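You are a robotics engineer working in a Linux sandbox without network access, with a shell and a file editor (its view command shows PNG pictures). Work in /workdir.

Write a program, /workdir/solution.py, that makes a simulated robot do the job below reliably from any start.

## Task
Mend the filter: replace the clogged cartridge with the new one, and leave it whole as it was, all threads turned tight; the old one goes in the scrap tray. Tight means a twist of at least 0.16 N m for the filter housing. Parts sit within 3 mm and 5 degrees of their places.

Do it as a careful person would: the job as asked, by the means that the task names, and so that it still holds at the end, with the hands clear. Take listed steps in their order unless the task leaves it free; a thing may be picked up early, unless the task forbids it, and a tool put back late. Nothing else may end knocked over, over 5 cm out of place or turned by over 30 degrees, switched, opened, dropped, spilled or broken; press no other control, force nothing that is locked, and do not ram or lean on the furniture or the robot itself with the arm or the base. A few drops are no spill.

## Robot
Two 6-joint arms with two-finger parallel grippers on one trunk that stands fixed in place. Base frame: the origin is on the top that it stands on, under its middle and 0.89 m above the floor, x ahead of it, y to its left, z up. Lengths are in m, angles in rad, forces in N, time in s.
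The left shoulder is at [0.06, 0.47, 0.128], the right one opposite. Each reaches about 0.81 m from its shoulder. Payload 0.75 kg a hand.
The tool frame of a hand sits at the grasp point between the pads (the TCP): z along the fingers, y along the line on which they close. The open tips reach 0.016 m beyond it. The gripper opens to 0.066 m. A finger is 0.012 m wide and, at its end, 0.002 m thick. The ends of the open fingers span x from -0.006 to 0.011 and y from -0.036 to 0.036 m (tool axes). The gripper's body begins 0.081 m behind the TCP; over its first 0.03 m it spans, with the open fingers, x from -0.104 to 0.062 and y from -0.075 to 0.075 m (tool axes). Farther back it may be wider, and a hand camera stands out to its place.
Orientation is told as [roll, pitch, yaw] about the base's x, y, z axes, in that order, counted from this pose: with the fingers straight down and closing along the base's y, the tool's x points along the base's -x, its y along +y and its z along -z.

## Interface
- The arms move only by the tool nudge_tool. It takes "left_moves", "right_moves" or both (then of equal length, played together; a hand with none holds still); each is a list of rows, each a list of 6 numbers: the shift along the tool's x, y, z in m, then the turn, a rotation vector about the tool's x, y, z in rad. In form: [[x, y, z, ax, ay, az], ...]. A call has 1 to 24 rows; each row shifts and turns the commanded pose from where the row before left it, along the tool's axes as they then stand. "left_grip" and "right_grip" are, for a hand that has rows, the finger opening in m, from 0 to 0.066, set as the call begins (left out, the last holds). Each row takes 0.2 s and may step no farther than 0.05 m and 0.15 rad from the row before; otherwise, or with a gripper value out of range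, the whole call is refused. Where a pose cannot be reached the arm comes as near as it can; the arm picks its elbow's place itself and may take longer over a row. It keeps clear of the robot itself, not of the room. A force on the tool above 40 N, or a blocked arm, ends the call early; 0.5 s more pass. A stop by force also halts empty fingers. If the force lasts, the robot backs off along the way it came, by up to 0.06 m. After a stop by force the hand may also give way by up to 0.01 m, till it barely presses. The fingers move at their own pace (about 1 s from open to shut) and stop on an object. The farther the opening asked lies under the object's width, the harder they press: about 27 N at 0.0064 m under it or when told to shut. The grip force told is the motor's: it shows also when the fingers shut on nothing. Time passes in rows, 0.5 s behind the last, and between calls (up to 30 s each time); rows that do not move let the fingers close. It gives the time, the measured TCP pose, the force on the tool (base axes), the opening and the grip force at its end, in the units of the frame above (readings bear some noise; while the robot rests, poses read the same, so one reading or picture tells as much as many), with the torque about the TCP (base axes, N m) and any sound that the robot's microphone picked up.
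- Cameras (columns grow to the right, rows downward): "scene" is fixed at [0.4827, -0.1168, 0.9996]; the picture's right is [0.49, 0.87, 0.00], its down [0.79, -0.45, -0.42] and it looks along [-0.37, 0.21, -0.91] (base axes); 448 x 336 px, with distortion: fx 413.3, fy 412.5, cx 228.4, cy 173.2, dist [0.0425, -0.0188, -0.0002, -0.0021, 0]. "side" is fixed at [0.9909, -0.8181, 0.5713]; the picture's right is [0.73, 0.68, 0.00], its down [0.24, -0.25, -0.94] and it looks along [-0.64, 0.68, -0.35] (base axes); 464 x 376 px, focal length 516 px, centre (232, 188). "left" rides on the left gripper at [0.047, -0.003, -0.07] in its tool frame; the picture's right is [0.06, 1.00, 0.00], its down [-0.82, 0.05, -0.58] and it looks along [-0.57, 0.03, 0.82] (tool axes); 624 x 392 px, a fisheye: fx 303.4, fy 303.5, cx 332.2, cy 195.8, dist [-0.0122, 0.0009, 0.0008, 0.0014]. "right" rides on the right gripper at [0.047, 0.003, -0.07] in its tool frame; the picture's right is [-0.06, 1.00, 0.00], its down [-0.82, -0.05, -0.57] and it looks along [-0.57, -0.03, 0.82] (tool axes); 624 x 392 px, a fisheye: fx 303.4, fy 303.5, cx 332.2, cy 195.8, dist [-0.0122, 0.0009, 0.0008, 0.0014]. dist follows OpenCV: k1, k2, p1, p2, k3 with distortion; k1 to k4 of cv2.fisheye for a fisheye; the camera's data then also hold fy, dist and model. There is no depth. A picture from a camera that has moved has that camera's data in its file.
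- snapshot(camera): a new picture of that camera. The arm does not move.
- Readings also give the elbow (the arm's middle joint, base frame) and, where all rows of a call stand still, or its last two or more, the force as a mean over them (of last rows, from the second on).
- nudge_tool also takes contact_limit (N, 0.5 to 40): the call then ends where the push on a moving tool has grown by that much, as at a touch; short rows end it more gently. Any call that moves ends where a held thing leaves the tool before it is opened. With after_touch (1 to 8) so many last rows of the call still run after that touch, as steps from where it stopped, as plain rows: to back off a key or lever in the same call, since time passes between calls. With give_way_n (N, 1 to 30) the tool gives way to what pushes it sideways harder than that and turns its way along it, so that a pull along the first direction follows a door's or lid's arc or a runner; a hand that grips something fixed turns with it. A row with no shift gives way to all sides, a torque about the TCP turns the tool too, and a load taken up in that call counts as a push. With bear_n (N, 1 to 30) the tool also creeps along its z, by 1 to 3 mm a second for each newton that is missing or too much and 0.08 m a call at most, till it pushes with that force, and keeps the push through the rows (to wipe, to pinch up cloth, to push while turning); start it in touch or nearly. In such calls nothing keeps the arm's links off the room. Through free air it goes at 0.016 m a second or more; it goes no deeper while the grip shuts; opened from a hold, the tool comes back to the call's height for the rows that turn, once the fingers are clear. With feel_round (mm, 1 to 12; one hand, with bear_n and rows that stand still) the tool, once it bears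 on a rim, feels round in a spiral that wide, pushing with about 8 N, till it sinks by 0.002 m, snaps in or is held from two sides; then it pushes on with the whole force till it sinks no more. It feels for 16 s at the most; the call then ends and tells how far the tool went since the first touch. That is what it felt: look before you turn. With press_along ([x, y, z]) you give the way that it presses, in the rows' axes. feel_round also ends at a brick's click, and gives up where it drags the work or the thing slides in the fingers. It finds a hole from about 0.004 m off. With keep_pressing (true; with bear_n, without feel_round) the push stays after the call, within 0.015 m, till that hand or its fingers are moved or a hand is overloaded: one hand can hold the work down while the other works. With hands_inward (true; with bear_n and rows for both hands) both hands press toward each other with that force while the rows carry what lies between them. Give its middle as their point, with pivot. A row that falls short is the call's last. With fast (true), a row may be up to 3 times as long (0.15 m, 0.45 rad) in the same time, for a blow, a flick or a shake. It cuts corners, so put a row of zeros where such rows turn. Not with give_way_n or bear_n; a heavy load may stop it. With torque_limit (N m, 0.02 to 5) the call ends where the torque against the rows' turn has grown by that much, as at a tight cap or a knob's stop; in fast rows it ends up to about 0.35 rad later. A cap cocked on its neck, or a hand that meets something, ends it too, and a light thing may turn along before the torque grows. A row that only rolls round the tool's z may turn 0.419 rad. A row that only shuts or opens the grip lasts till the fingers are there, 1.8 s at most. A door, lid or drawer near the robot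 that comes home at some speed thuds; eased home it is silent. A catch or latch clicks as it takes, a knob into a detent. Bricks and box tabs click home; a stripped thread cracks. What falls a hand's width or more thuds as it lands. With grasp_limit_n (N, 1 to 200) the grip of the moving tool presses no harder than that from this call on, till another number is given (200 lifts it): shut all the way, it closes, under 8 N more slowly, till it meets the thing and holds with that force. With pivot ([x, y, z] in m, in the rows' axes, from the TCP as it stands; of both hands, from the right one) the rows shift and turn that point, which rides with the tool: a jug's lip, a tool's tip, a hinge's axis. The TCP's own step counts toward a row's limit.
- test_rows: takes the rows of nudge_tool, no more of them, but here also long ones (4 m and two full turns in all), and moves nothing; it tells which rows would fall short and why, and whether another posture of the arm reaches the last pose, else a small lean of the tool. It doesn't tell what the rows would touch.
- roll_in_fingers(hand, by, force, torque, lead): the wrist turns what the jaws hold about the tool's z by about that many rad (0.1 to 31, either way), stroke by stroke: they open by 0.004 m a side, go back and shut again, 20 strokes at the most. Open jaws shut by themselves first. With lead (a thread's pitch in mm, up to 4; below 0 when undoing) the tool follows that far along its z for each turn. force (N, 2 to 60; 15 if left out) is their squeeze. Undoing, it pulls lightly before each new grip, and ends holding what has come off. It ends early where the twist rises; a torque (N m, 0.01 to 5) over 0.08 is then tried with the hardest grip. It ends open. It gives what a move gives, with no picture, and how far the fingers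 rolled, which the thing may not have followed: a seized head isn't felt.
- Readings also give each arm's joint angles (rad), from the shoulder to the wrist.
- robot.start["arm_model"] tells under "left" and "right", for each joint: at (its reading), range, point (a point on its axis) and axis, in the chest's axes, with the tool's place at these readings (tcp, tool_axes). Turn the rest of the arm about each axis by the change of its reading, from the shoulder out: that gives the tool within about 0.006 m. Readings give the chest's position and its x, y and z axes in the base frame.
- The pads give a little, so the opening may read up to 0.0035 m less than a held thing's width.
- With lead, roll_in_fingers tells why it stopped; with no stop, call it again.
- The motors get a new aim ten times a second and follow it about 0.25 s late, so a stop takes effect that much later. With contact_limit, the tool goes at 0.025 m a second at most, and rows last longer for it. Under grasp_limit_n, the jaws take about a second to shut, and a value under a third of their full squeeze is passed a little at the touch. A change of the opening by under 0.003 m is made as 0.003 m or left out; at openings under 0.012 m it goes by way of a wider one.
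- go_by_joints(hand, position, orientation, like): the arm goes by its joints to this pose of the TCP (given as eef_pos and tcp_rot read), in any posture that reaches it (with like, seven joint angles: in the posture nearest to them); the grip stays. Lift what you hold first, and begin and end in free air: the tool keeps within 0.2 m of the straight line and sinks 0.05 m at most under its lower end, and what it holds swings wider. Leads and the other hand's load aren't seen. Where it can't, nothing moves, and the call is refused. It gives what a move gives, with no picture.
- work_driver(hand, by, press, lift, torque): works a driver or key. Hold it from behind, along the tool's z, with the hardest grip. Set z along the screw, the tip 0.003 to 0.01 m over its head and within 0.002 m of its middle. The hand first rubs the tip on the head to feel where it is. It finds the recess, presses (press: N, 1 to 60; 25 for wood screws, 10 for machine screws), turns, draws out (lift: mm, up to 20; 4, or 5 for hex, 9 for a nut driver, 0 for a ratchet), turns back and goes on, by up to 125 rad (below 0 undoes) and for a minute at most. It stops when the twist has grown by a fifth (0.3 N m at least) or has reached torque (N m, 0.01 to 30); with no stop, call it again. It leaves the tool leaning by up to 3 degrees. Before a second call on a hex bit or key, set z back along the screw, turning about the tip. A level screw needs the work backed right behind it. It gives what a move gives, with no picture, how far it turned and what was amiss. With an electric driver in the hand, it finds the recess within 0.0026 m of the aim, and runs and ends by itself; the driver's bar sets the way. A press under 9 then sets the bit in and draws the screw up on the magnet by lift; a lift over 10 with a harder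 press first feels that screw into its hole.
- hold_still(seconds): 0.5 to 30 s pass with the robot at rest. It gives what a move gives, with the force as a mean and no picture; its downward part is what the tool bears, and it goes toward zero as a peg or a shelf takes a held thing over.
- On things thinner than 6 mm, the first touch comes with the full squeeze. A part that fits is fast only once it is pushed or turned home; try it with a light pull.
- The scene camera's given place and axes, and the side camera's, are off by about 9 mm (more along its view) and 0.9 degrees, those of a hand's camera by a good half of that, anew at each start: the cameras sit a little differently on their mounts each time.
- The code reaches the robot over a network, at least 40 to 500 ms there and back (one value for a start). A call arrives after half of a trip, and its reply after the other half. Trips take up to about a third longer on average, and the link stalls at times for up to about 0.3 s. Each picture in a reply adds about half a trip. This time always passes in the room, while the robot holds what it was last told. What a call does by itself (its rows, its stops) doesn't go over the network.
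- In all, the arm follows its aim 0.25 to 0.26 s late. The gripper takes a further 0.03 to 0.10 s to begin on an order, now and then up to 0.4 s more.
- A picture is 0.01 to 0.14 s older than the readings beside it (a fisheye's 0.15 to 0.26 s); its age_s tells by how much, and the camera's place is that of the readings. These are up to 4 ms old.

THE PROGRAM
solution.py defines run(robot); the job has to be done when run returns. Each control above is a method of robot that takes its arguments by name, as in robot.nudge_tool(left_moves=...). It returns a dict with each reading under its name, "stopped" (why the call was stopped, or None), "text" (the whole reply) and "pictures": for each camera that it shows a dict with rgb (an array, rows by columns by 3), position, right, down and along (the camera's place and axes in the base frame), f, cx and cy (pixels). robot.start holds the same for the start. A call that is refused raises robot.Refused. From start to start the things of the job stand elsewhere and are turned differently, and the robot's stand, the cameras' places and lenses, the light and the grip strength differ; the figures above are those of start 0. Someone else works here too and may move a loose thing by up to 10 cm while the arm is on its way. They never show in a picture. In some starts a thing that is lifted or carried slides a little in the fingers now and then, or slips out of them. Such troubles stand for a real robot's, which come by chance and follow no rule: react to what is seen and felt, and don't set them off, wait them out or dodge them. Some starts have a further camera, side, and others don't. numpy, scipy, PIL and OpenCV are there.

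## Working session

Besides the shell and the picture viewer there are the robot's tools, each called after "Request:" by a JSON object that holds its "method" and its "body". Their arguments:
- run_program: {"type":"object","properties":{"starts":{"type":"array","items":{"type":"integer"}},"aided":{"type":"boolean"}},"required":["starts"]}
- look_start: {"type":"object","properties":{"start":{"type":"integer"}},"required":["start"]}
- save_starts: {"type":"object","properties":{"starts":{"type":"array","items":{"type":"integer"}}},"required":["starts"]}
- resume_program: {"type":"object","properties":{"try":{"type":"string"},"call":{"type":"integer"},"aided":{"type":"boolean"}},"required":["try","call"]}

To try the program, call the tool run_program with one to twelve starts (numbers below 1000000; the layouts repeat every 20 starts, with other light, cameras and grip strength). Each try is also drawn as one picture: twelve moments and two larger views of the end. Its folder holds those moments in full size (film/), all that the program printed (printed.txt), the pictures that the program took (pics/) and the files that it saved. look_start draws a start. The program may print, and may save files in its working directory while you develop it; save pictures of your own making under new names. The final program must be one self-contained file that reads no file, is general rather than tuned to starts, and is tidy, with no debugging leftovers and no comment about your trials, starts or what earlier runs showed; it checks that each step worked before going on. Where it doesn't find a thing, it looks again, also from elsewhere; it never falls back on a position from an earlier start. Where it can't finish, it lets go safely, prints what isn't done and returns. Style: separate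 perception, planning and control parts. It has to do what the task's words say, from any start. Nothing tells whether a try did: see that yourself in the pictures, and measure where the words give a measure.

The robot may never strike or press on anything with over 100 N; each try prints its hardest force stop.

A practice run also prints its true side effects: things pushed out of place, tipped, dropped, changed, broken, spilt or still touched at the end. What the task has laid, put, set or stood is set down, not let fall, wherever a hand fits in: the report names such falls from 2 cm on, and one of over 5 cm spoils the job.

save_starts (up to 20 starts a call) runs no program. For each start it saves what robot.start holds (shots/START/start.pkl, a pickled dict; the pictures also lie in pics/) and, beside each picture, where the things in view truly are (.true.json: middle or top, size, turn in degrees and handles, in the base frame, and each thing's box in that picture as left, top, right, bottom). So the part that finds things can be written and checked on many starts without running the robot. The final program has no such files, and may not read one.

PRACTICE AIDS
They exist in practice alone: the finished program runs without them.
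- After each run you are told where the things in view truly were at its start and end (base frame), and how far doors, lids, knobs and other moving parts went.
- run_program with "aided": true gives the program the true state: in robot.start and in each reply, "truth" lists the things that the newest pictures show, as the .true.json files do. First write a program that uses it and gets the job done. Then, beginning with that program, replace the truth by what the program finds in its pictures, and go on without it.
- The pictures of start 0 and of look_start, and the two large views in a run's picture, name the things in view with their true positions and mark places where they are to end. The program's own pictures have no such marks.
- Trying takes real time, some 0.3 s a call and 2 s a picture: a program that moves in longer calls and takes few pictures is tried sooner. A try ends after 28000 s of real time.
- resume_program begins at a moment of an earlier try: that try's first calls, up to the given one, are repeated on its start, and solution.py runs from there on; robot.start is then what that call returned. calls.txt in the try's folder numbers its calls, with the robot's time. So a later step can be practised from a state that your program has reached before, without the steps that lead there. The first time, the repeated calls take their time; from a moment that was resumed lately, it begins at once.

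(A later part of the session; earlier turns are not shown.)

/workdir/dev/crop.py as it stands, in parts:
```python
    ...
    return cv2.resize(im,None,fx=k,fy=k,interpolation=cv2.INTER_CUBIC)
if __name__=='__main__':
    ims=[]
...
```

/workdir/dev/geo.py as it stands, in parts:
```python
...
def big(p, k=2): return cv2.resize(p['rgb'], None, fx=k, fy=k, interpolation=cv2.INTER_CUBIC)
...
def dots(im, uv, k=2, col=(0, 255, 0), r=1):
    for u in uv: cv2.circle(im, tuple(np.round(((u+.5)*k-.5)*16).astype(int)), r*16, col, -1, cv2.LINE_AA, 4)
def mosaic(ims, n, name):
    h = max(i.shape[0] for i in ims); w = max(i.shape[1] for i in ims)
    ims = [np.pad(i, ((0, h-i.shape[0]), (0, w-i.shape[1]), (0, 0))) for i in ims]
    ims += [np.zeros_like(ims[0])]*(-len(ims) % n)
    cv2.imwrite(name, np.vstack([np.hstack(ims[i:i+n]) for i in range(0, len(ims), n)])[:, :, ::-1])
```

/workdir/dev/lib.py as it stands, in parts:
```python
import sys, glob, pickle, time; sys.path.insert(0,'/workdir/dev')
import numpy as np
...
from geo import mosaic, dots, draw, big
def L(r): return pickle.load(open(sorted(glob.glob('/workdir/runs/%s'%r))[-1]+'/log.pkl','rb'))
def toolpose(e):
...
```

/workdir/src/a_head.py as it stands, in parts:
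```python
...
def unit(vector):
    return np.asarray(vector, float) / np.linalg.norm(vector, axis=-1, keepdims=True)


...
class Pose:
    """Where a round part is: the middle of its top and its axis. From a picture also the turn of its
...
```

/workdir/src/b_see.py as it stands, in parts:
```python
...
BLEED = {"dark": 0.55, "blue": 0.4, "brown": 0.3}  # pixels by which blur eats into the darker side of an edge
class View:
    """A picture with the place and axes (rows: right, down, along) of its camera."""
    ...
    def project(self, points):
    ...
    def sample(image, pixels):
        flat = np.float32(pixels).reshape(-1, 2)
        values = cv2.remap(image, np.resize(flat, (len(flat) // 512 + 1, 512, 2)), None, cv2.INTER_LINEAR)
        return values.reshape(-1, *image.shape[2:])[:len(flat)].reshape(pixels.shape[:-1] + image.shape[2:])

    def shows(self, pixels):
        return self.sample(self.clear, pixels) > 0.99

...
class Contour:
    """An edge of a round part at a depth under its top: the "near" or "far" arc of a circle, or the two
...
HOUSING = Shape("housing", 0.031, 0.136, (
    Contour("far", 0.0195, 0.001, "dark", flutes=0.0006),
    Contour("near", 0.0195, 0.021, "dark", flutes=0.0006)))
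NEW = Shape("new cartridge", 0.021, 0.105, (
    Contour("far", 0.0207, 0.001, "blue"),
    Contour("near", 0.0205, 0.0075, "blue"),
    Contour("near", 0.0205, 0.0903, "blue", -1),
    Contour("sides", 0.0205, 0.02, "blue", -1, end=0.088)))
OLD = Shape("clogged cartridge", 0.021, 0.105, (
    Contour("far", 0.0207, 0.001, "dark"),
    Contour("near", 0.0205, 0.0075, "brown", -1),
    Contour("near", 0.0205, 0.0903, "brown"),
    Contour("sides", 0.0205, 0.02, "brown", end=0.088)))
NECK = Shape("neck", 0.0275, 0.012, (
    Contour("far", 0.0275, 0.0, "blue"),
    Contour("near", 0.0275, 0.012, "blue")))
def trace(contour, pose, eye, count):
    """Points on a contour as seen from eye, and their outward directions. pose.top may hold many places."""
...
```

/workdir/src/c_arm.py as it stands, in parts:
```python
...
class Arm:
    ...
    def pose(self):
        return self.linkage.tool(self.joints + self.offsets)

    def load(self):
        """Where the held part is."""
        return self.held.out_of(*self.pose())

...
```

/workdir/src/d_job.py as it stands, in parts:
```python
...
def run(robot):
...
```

```bash
cd /workdir; cut -c1-200 runs/015_start8/trace.txt | head -120; cat > dev/fits.py <<'E'
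"""fits.py RUN i j k ... : draw the fits made in these pictures (negative from the end); -z crops round the fit"""
import sys; sys.path.insert(0,'/workdir/dev')
from lib import *
SH={s.name:s for s in (HOUSING,NEW,OLD,NECK)}
def P(r): return pickle.load(open(sorted(glob.glob('/workdir/runs/%s'%r))[-1]+'/pics.pkl','rb'))
def pic(e): return dict(e['pic'],rgb=cv2.imdecode(e['png'],1))
def fview(e,f):
    v=View(pic(e),f['origin'],f['axes']); v.clear=np.unpackbits(f['clear'])[:v.clear.size].reshape(v.clear.shape).astype(np.float32); return v
def render(e,label,zoom=0,mask=True):
    k=zoom or 1; im=big(pic(e),k); c=None
    for f in e['fits']:
        v=fview(e,f); sh=SH[f['shape']]; pose=Pose(*f['pose'])
        if mask:
            cs,_=cv2.findContours(np.uint8(cv2.resize(v.clear,None,fx=k,fy=k)>.5),cv2.RETR_LIST,cv2.CHAIN_APPROX_SIMPLE); cv2.drawContours(im,cs,-1,(120,0,120),1)
        for ct in sh.contours:
            p=v.project(trace(ct,pose,v.origin,48)[0]); dots(im,p[::2 if zoom else 3],k,(0,255,0) if pose.support>.5 else (255,0,0),1)
        c=v.project(pose.top); label+=' %s %.2f'%(sh.name[:4],pose.support)
    if zoom and c is not None:
        h=int(400/zoom/2); x=int(np.clip(c[0]-h,0,624-2*h)*k); y=int(np.clip(c[1]-h,0,392-2*h)*k); im=im[y:y+int(2*h*k),x:x+int(2*h*k)].copy()
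    cv2.putText(im,label,(3,14),0,.5,(255,255,0),1); return im
if __name__=='__main__':
    ims=[]; zoom=0
    for a in sys.argv[1:]:
        if a.startswith('z'): zoom=float(a[1:])
        elif 'start' in a: run=a; ps=P(a)
        else: ims.append(render(ps[int(a)],'%s #%d'%(run.replace('_start','/'),int(a)%len(ps)),zoom))
    mosaic(ims,4 if zoom else 3,'/workdir/v/m.png')
E
python3 dev/fits.py 015_start8 1 2 -2 -1 015_start0 -2 -1 015_start1 -3 -2 -1
```

```text
===== survey call 0
#1 t4 l rest/travel/settle n14   p [299.3, 419.6, 329.1] gap 66.1 F [0.0, -1.6, -4.2] Tz -0.13  
#2 t7 r rest/travel/settle n13   p [298.4, -420.9, 330.2] gap 66.1 F [-0.9, 1.0, -5.8] Tz 0.10  
===== unscrew call 3
#4 t13 l seat_camera/travel/settle n21   p [237.2, 77.8, 259.2] gap 66.1 F [-4.3, 10.2, -5.1] Tz -0.07  
   seat left 1.00 [-0.2, 5.2, -0.9]
#6 t15 l spot/travel/settle n4   p [259.7, 32.6, 260.7] gap 66.1 F [-6.6, 12.8, -8.2] Tz -0.09  
   pic2 fit housing r0.04 sup 0.83 top [249.0, 27.8, 162.5] d [-11.0, -5.2, 1.5] ax [2.4 0.7] true-mid [0.255, 0.022, 0.093] tilt 0 err [-6.0, 5.8, 1.5]
      offs [0, 1, 1, 0, 0, 0] doubt 2.8 4.9
#8 t18 l reach_for/travel/settle n3   p [252.5, 26.9, 227.1] gap 66.1 F [6.9, -14.3, 5.5] Tz 0.06  
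#9 t19 l reach_for/straddle/settle n3   p [249.9, 27.0, 201.1] gap 66.1 F [6.4, -12.8, 3.6] Tz 0.08  
   pic3 fit housing r0.025 sup 0.74 top [251.5, 27.9, 161.4] d [2.5, 0.1, 0.4] ax [1.  2.3] true-mid [0.255, 0.022, 0.093] tilt 0 err [-3.5, 5.9, 0.4]
      offs [0, 2, 2, -37, -19, 1] doubt 1.3 2.5
#11 t22 l reach_for/straddle/settle n5   p [262.3, 25.9, 163.2] gap 66.1 F [-0.4, -2.3, 2.9] Tz -0.08  
#12 t23 l reach_for/straddle/settle n2   p [261.5, 25.5, 160.2] gap 66.1 F [-5.8, 10.7, -3.1] Tz -0.09  
#13 t24 l reach_for/straddle/settle n2   p [262.9, 24.1, 161.3] gap 66.1 F [-2.1, 3.1, -3.9] Tz -0.06  
#14 t25 l reach_for/straddle/settle n2   p [262.6, 25.6, 161.3] gap 66.1 F [4.8, -8.1, 1.2] Tz 0.07  
   pic4 fit housing r0.025 sup 0.75 top [262.5, 26.9, 160.6] d [1.1, -0.3, -0.4] ax [-0.3  1.6] true-mid [0.255, 0.022, 0.093] tilt 0 err [7.5, 4.9, -0.4]
      offs [0, 2, 1, -46, -23, 0] doubt 1.0 1.3
#16 t28 l reach_for/straddle/settle n2   p [266.8, 25.3, 160.9] gap 66.1 F [-6.2, 11.4, -3.5] Tz 0.04  
#17 t29 l reach_for/straddle/settle n2   p [265.9, 24.6, 161.0] gap 66.1 F [-4.8, 10.0, -2.4] Tz 0.11  
   pic5 fit housing r0.025 sup 0.83 top [264.8, 26.9, 161.2] d [0.3, -0.0, 0.2] ax [-0.1  1.1] true-mid [0.255, 0.022, 0.093] tilt 0 err [9.8, 4.9, 0.2]
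      offs [0, 2, 2, -47, -23, 0] doubt 1.0 1.0
#19 t34 l g/unscrew/settle n18   p [265.2, 28.5, 159.6] gap 66.1 F [3.2, -7.6, 0.3] Tz -0.10  
#20 t35 l g/unscrew/settle n2   p [265.1, 26.7, 163.9] gap 66.1 F [0.5, -0.9, -4.2] Tz -0.08  
#21 t37 l unscrew/straddle/settle n2   p [263.1, 25.3, 162.9] gap 66.1 F [-1.3, 4.5, 0.0] Tz 0.08  
#22 t38 l unscrew/straddle/settle n2   p [263.2, 24.9, 161.6] gap 66.1 F [-0.6, 3.8, 0.8] Tz 0.10  
   pic6 fit housing r0.025 sup 0.69 top [264.8, 26.7, 160.9] d [-0.0, -0.2, -0.1] ax [-0.6 -0.4] true-mid [0.255, 0.022, 0.093] tilt 0 err [9.8, 4.7, -0.1]
      offs [0, 2, 2, -46, -23, 1] doubt 1.0 0.8
   pic7 fit housing r0.015 sup 0.66 top [264.9, 26.7, 160.7] d [0.0, -0.0, -0.3] ax [-0.1  0.2] true-mid [0.255, 0.022, 0.093] tilt 0 err [9.9, 4.7, -0.3]
#25 t40 l unscrew/stroke/settle n2   p [264.2, 24.6, 160.6] gap 66.1 F [-1.2, 2.6, 2.1] Tz 0.03  
#26 t42 l unscrew/stroke/settle n2   p [264.6, 26.0, 160.2] gap 66.1 F [3.8, -9.1, 2.0] Tz 0.00  
#27 t43 l stroke/take/grip n1 0  p [265.4, 26.5, 160.2] gap 38.8 F [6.0, -14.1, 3.3] Tz 0.12  
#28 t46 l unscrew/stroke/roll n9   p [264.9, 26.4, 161.2] gap 38.8 F [1.6, -2.9, -0.1] Tz 0.15  
#29 t48 l unscrew/stroke/grip n1 0.06  p [264.6, 28.0, 161.0] gap 59.7 F [-1.7, 1.3, -1.4] Tz 0.11  
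#30 t50 l unscrew/stroke/roll n7   p [265.2, 27.7, 160.9] gap 59.7 F [4.0, -7.7, 1.0] Tz -0.07  
   pic8 fit housing r0.015 sup 0.56 top [264.4, 26.8, 161.5] d [-0.5, 0.1, 0.8] ax [-0.1  0.3] true-mid [0.255, 0.022, 0.094] tilt 0 err [9.4, 4.8, -0.5]
#32 t52 l unscrew/stroke/settle n2   p [263.8, 23.7, 162.9] gap 59.7 F [-5.3, 11.7, -3.4] Tz -0.07  
#33 t53 l unscrew/stroke/settle n2   p [263.9, 25.7, 161.1] gap 59.7 F [4.2, -11.0, 1.4] Tz 0.00  
#34 t54 l unscrew/stroke/settle n2   p [263.5, 25.2, 160.6] gap 59.7 F [5.3, -9.6, 1.3] Tz 0.09  
#35 t56 l stroke/take/grip n1 0  p [264.7, 25.4, 158.7] gap 39.1 F [7.8, -14.2, 3.1] Tz -0.06  
#36 t59 l unscrew/stroke/roll n9   p [266.4, 26.7, 159.6] gap 39.1 F [4.9, -9.7, 1.9] Tz 0.07  
#37 t60 l unscrew/stroke/grip n1 0.06  p [265.0, 27.2, 159.7] gap 60.0 F [1.7, -4.0, 0.4] Tz 0.09  
#38 t63 l unscrew/stroke/roll n7   p [263.8, 27.3, 158.2] gap 60.0 F [0.7, -1.2, -1.5] Tz -0.12  
   pic9 fit housing r0.015 sup 0.67 top [264.4, 27.1, 162.5] d [0.0, 0.3, 1.0] ax [0.  0.3] true-mid [0.255, 0.022, 0.095] tilt 0 err [9.4, 5.1, -0.5]
#40 t65 l unscrew/stroke/settle n2   p [266.4, 24.6, 166.2] gap 60.0 F [-6.5, 11.7, -3.8] Tz -0.09  
#41 t66 l unscrew/stroke/settle n2   p [263.9, 26.3, 158.5] gap 60.0 F [6.5, -12.8, 2.1] Tz 0.03  
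#42 t68 l unscrew/stroke/settle n2   p [263.8, 25.8, 163.1] gap 60.0 F [1.1, -0.2, -5.0] Tz 0.10  
#43 t69 l stroke/take/grip n1 0  p [264.7, 25.5, 164.2] gap 39.1 F [-0.8, 4.0, -4.8] Tz 0.08  
#44 t72 l unscrew/stroke/roll n9   p [266.2, 26.4, 165.5] gap 39.1 F [7.1, -8.3, -0.2] Tz 0.15  
#45 t73 l unscrew/stroke/grip n1 0.06  p [264.1, 25.2, 165.6] gap 60.0 F [4.2, -6.9, -0.1] Tz 0.09  
#46 t75 l unscrew/stroke/roll n7   p [263.3, 23.6, 166.4] gap 60.0 F [5.3, -12.3, 2.5] Tz -0.09  
   pic10 fit housing r0.015 sup 0.65 top [264.8, 27.1, 163.5] d [0.5, -0.0, 1.0] ax [ 0.2 -0.1] true-mid [0.255, 0.022, 0.096] tilt 0 err [9.8, 5.1, -0.5]
#48 t78 l unscrew/stroke/settle n2   p [266.3, 26.8, 166.4] gap 60.0 F [0.0, -1.7, 3.3] Tz -0.10  
#49 t79 l unscrew/stroke/settle n2   p [262.2, 27.8, 159.3] gap 60.0 F [0.0, 1.3, 2.3] Tz 0.06  
#50 t80 l unscrew/stroke/settle n2   p [265.1, 24.9, 165.5] gap 60.0 F [-2.5, 5.4, -3.9] Tz 0.08  
#51 t82 l unscrew/stroke/settle n2   p [265.1, 26.1, 160.1] gap 60.0 F [4.9, -11.3, 3.0] Tz 0.12  
#52 t83 l stroke/take/grip n1 0  p [265.6, 27.0, 160.0] gap 38.8 F [5.8, -11.5, 5.3] Tz 0.10  
#53 t86 l unscrew/stroke/roll n9   p [264.7, 26.4, 161.0] gap 38.8 F [5.1, -11.3, 1.6] Tz 0.13  
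#54 t87 l unscrew/stroke/grip n1 0.06  p [264.6, 27.7, 161.2] gap 59.7 F [1.2, -3.3, 0.4] Tz 0.07  
#55 t90 l unscrew/stroke/roll n7   p [265.2, 28.4, 160.8] gap 59.7 F [2.0, -4.3, -0.5] Tz -0.12  
   pic11 fit housing r0.015 sup 0.69 top [264.4, 27.1, 165.0] d [-0.4, -0.0, 1.4] ax [0.2 0.3] true-mid [0.255, 0.022, 0.097] tilt 0 err [9.4, 5.1, -0.0]
#57 t92 l unscrew/stroke/settle n2   p [263.9, 25.7, 166.5] gap 59.7 F [-4.7, 10.7, -3.1] Tz -0.08  
#58 t93 l unscrew/stroke/settle n2   p [263.2, 24.9, 164.6] gap 59.7 F [1.8, -1.3, 3.7] Tz 0.09  
#59 t94 l unscrew/stroke/settle n2   p [263.9, 27.3, 163.9] gap 59.7 F [5.1, -9.9, 3.2] Tz 0.08  
#60 t95 l unscrew/stroke/settle n2   p [264.9, 25.3, 165.1] gap 59.7 F [-0.7, 2.2, -4.7] Tz -0.01  
#61 t97 l stroke/take/grip n1 0  p [264.7, 25.3, 165.4] gap 39.1 F [-2.0, 2.1, -0.9] Tz 0.09  
#62 t100 l unscrew/stroke/roll n9   p [266.4, 26.7, 166.4] gap 39.1 F [-2.7, 4.8, -1.5] Tz 0.12  
#63 t101 l unscrew/stroke/grip n1 0.06  p [266.9, 25.4, 168.3] gap 60.0 F [-1.8, 5.6, -3.8] Tz 0.08  
#64 t103 l unscrew/stroke/roll n7   p [267.8, 25.3, 168.9] gap 60.0 F [-0.8, 0.1, -2.3] Tz -0.08  
   pic12 fit housing r0.015 sup 0.72 top [264.7, 27.3, 165.8] d [0.3, 0.2, 0.8] ax [0.2 0.6] true-mid [0.255, 0.022, 0.098] tilt 0 err [9.7, 5.3, -0.2]
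#66 t106 l unscrew/stroke/settle n2   p [260.0, 26.4, 162.8] gap 60.0 F [0.6, -1.7, 2.6] Tz -0.09  
#67 t107 l unscrew/stroke/settle n2   p [267.0, 27.1, 166.2] gap 60.0 F [-6.1, 10.8, -3.8] Tz -0.02  
#68 t108 l unscrew/stroke/settle n2   p [263.8, 26.1, 164.4] gap 60.0 F [5.7, -10.4, 2.4] Tz 0.05  
#69 t110 l unscrew/stroke/settle n2   p [263.8, 25.9, 167.0] gap 60.0 F [-0.8, 3.2, -4.3] Tz 0.09  
#70 t112 l stroke/take/grip n1 0  p [264.6, 25.8, 167.5] gap 39.1 F [-0.4, 4.8, -1.9] Tz 0.12  
#71 t114 l unscrew/stroke/roll n9   p [266.3, 26.6, 168.3] gap 39.1 F [3.2, -2.9, -0.5] Tz 0.14  
#72 t116 l unscrew/stroke/grip n1 0.06  p [264.4, 26.1, 168.6] gap 60.0 F [-1.4, 4.1, -4.1] Tz 0.09  
#73 t118 l unscrew/stroke/roll n7   p [264.9, 24.3, 169.0] gap 60.0 F [2.7, -6.5, 0.2] Tz -0.11  
   pic13 fit housing r0.015 sup 0.39 top [265.4, 29.0, 169.3] d [0.6, 1.6, 3.6] ax [-0.7  0.6] true-mid [0.255, 0.022, 0.099] tilt 0 err [10.4, 7.0, 2.3]
===== let_go call 74
#75 t120 l g/let_go/grip n1 0.066  p [263.7, 24.4, 169.3] gap 66.1 F [1.9, -4.9, 0.0] Tz -0.09  
#76 t121 r g/let_go/grip n1 0.066  p [297.5, -422.1, 334.5] gap 66.1 F [1.1, 0.4, 0.5] Tz 0.01  
```

View /workdir/v/m.png

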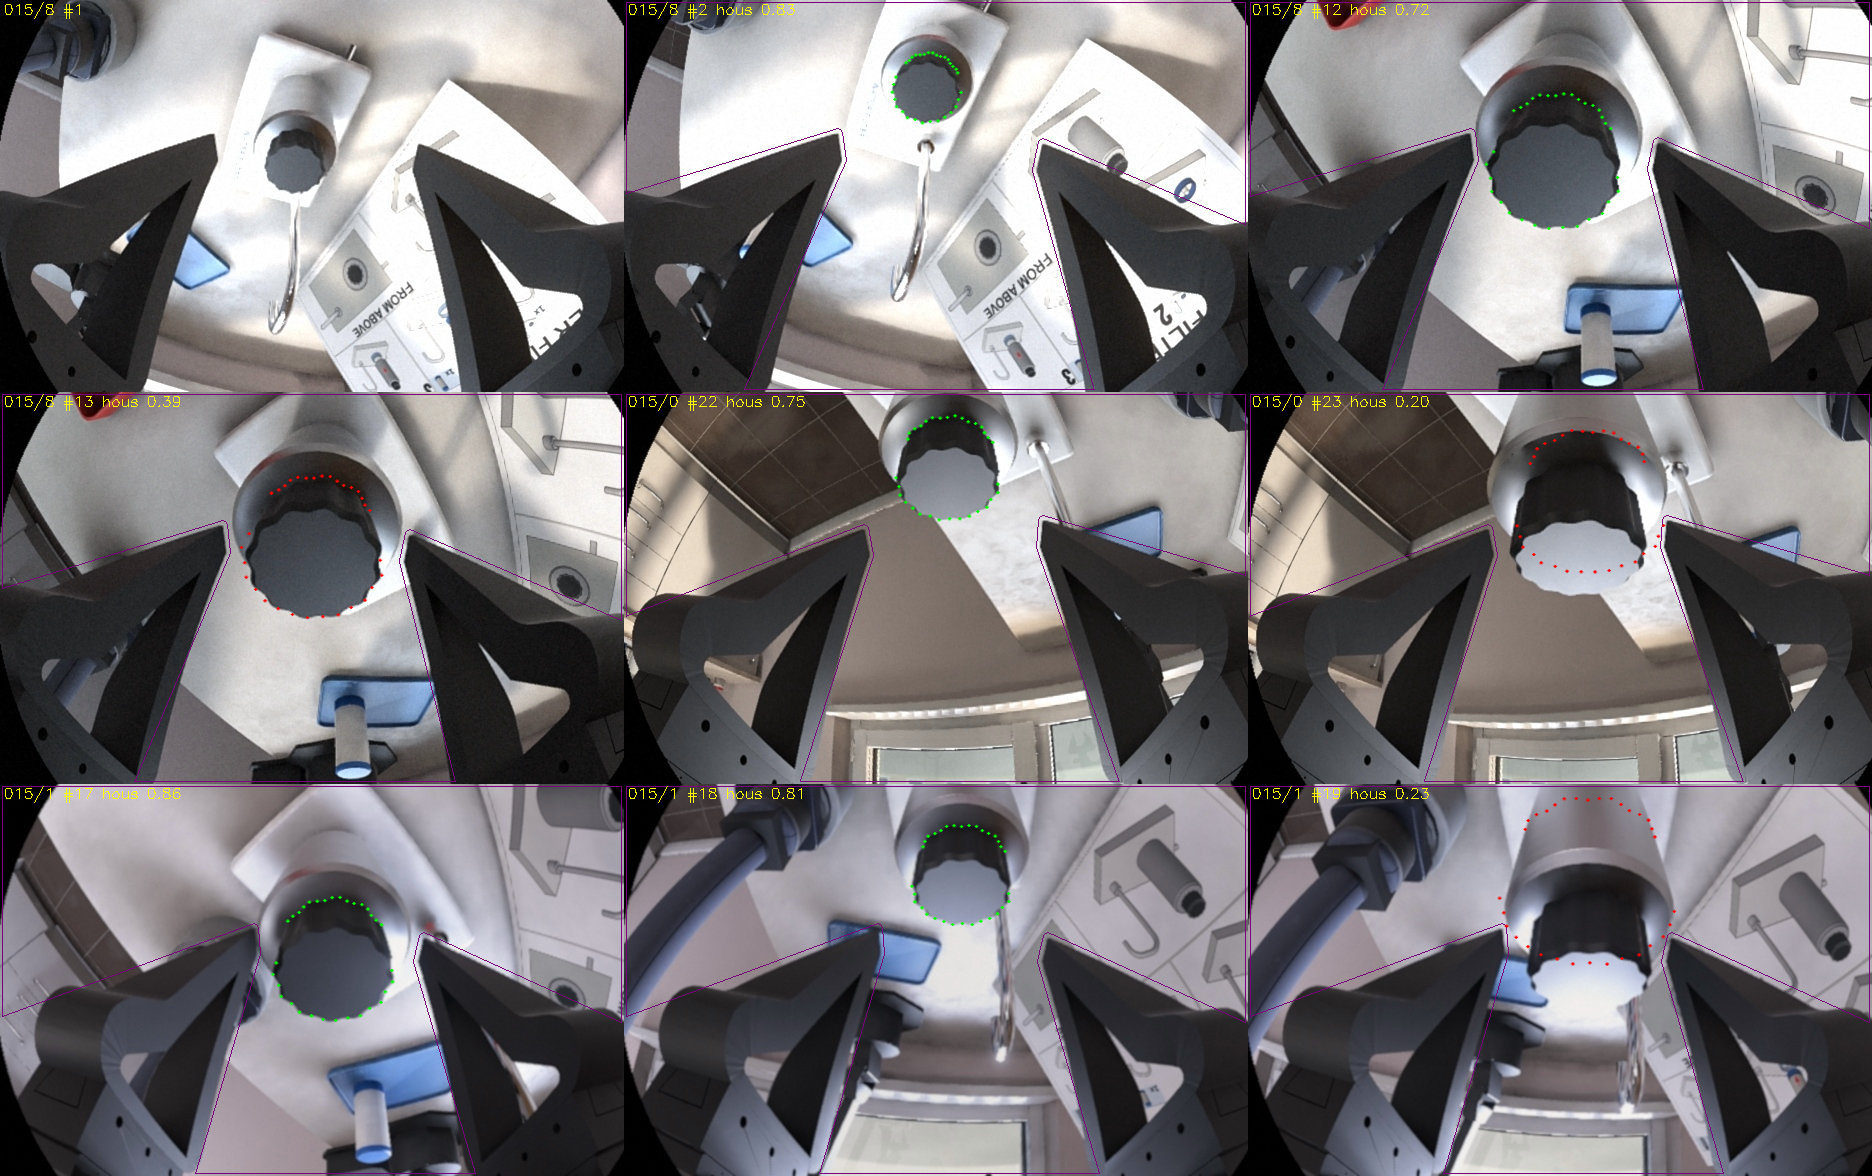

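```bash
cd /workdir && python3 - <<'E'
import sys; sys.path.insert(0,'dev')
from fits import *
ims=[]
for r,i in (('015_start8',1),('015_start8',13),('015_start0',23),('015_start1',19),('015_start1',17),('015_start0',5)):
    e=P(r)[i]; im=pic(e)['rgb'][0:250,190:440]; ims.append(cv2.resize(im,None,fx=2.4,fy=2.4,interpolation=cv2.INTER_CUBIC))
mosaic(ims,3,'v/m.png')
E
```

```text
(no output)
```

View /workdir/v/m.png

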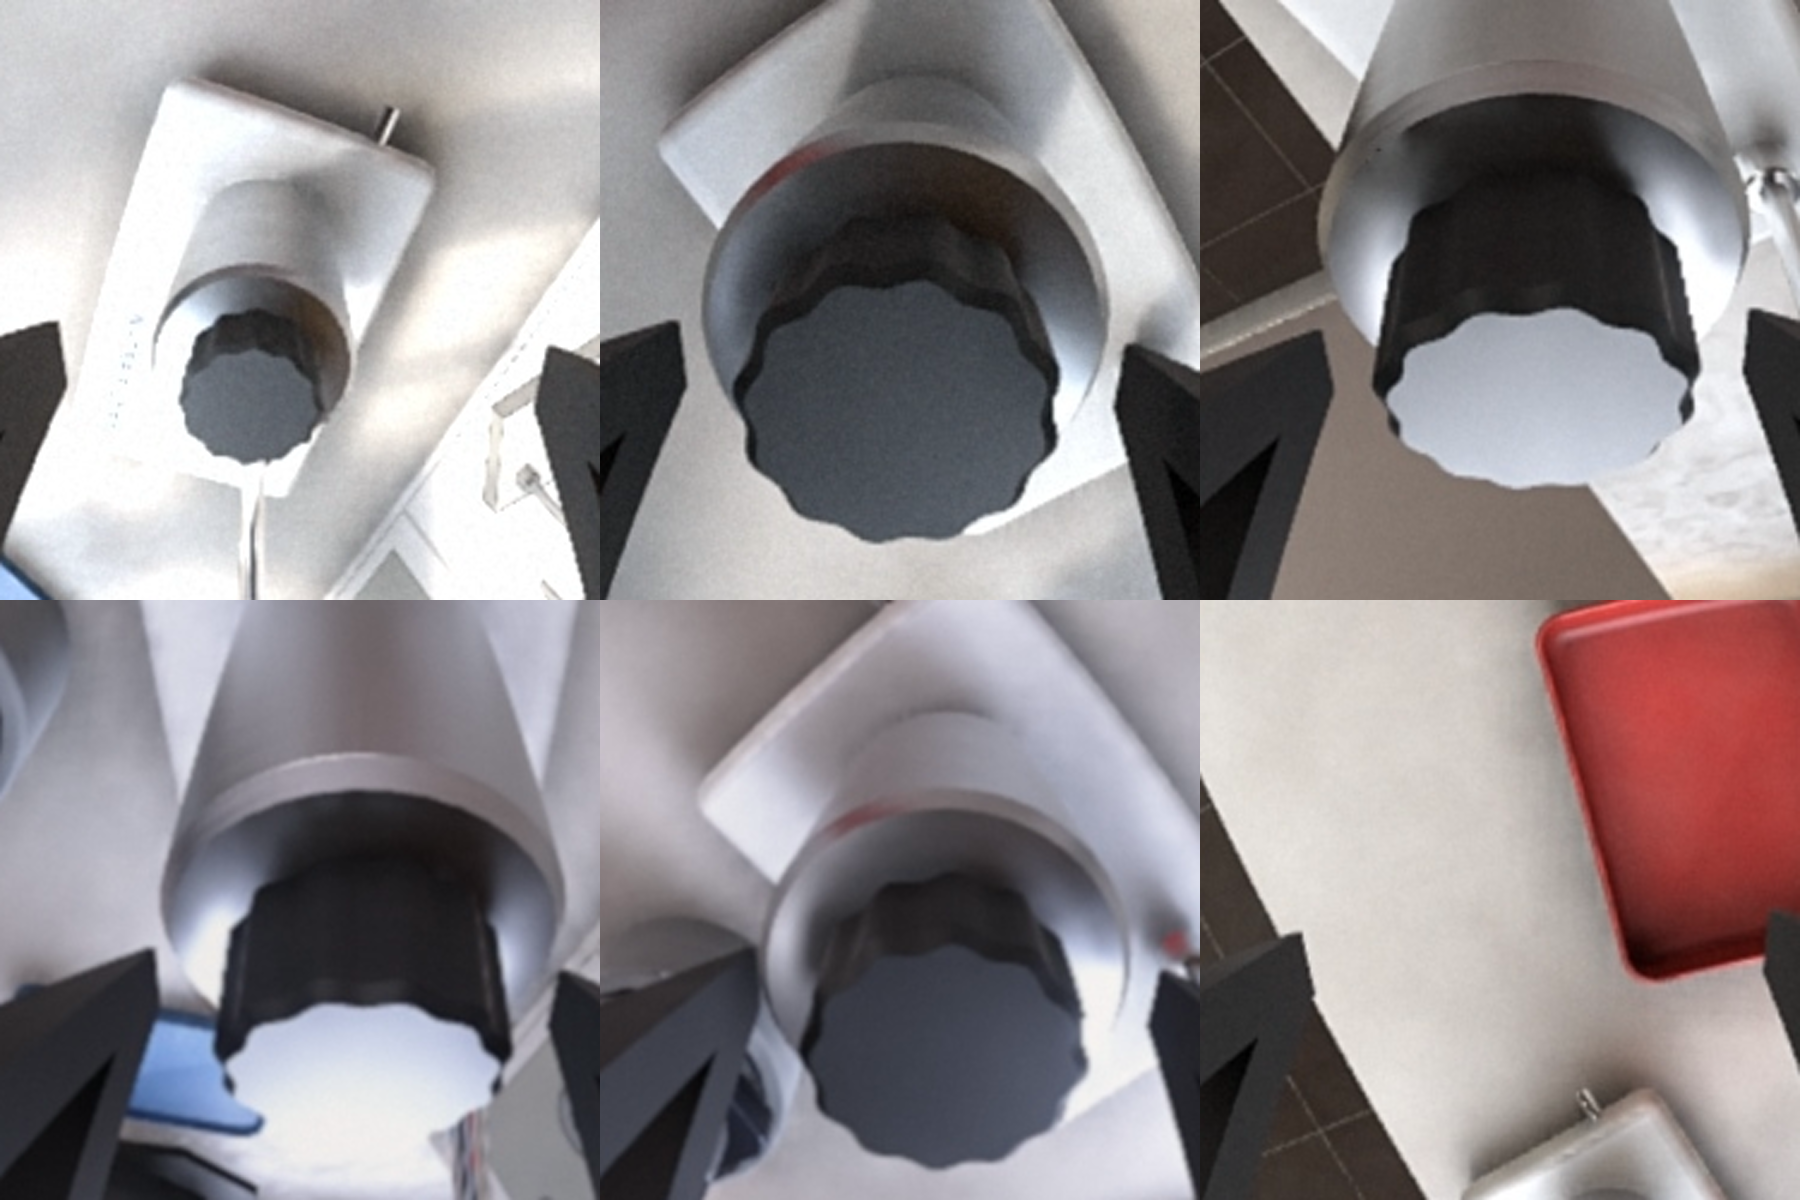

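```bash
cd /workdir && python3 - <<'E'
import sys; sys.path.insert(0,'dev')
from fits import *
data=[]
for r in ('015_start8','015_start0','015_start1'):
    for i,e in enumerate(P(r)):
        for f in e['fits']:
            if f['pose'][3]>0.7: data.append((fview(e,f),Pose(*f['pose'])))
print(len(data))
def resp(c,absol=False):
    tot=[]
    for v,pose in data:
        pts,out=trace(c,pose,v.origin,48); px=v.project(pts)
        al=pose.axis+0*out if c.kind=='sides' else np.cross(pose.axis,out)
        n=unit((v.project(pts+1e-4*al)-px)[...,::-1]*[1,-1]); n*=np.sign(((v.project(pts+1e-4*out)-px)*n).sum(-1))[:,None]
        px=px+n*BLEED['dark']*(-c.sign)*(not absol)
        s=(v.sample(v.layers['dark'],px-.7*n)-v.sample(v.layers['dark'],px+.7*n))*c.sign
        if absol: s=np.abs(s)
        sh=v.shows(px); tot.append((s/(np.abs(s)+8)*sh).sum()/max(sh.sum(),10))
    return np.mean(tot)
def scan(name,mk,rs,ds,absol=False):
    T=np.array([[resp(mk(r,d),absol) for d in ds] for r in rs]); o=np.argsort(-T.ravel())[:5]
    print(name,[(round(rs[i//len(ds)],4),round(ds[i%len(ds)],4),round(T.ravel()[i],2)) for i in o])
scan('top near',lambda r,d:Contour('near',r,d,'dark',-1,flutes=.0006),np.arange(.017,.0201,.0002),np.arange(-.002,.0021,.0005))
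scan('sides',lambda r,d:Contour('sides',r,0.004,'dark',1,end=.018),np.arange(.018,.022,.0002),[0])
scan('shoulder',lambda r,d:Contour('near',r,d,'dark',1),np.arange(.026,.031,.0003),np.arange(.018,.028,.0005))
scan('body sides',lambda r,d:Contour('sides',r,0.03,'dark',1,end=.13),np.arange(.029,.033,.0003),[0],True)
scan('far',lambda r,d:Contour('far',r,d,'dark',1,flutes=.0006),np.arange(.018,.0205,.0002),np.arange(-.001,.0031,.0005))
E
grep -n "seat" runs/015_start0/trace.txt runs/015_start1/trace.txt | cut -c1-150; python3 dev/fits.py 015_start0 1 2 3 4 5 6
```

```text
33
top near [(np.float64(0.0174), np.float64(-0.0015), np.float64(0.43)), (np.float64(0.0172), np.float64(-0.001), np.float64(0.42)), (np.float64(0.0174), np.float64(-0.002), np.float64(0.42)), (np.float64(0.0172), np.float64(-0.0015), np.float64(0.42)), (np.float64(0.0176), np.float64(-0.002), np.float64(0.42))]
sides [(np.float64(0.0196), 0, np.float64(0.63)), (np.float64(0.0198), 0, np.float64(0.61)), (np.float64(0.0194), 0, np.float64(0.61)), (np.float64(0.02), 0, np.float64(0.56)), (np.float64(0.0192), 0, np.float64(0.53))]
shoulder [(np.float64(0.0284), np.float64(0.026), np.float64(0.41)), (np.float64(0.0284), np.float64(0.0265), np.float64(0.41)), (np.float64(0.0284), np.float64(0.0255), np.float64(0.4)), (np.float64(0.0284), np.float64(0.027), np.float64(0.4)), (np.float64(0.0287), np.float64(0.0245), np.float64(0.4))]
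body sides [(np.float64(0.0308), 0, np.float64(0.36)), (np.float64(0.0311), 0, np.float64(0.36)), (np.float64(0.0305), 0, np.float64(0.34)), (np.float64(0.0314), 0, np.float64(0.33)), (np.float64(0.0302), 0, np.float64(0.3))]
far [(np.float64(0.0194), np.float64(0.001), np.float64(0.7)), (np.float64(0.0192), np.float64(0.0005), np.float64(0.69)), (np.float64(0.0196), np.float64(0.001), np.float64(0.69)), (np.float64(0.0196), np.float64(0.0015), np.float64(0.69)), (np.float64(0.0198), np.float64(0.0015), np.float64(0.68))]
runs/015_start0/trace.txt:5:#4 t13 r seat_camera/travel/settle n22   p [196.4, -83.7, 258.6] gap 66.0 F [-3.1, -9.7, -4.9] Tz 0.10  
runs/015_start0/trace.txt:6:#6 t17 r seat_camera/travel/settle n12   p [198.3, -85.8, 258.3] gap 66.0 F [1.2, 5.2, 1.4] Tz -0.11  
runs/015_start0/trace.txt:7:#8 t21 r seat_camera/travel/settle n12   p [178.5, -152.3, 261.9] gap 66.0 F [2.1, 8.4, 4.7] Tz 0.10  
runs/015_start0/trace.txt:8:#10 t24 r seat_camera/travel/settle n13   p [176.4, -152.1, 260.4] gap 66.0 F [-3.3, -7.5, -4.4] Tz -0.02  
runs/015_start0/trace.txt:9:   seat right 0.65 [-0.6, 0.1, -5.9]
runs/015_start0/trace.txt:10:#12 t28 r seat_camera/travel/settle n12   p [146.8, -227.7, 261.0] gap 66.0 F [2.5, 6.5, 4.5] Tz 0.10  
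runs/015_start0/trace.txt:37:   seat right 0.70 [-0.7, 0.2, -5.7]
runs/015_start0/trace.txt:49:   seat right 0.80 [-0.8, -0.0, -5.4]
runs/015_start1/trace.txt:5:#4 t12 l seat_camera/travel/settle n24   p [137.4, 76.9, 255.6] gap 66.0 F [-1.6, 10.4, -5.2] Tz -0.07  
runs/015_start1/trace.txt:6:   seat left 1.00 [8.3, -2.3, -8.3]
```

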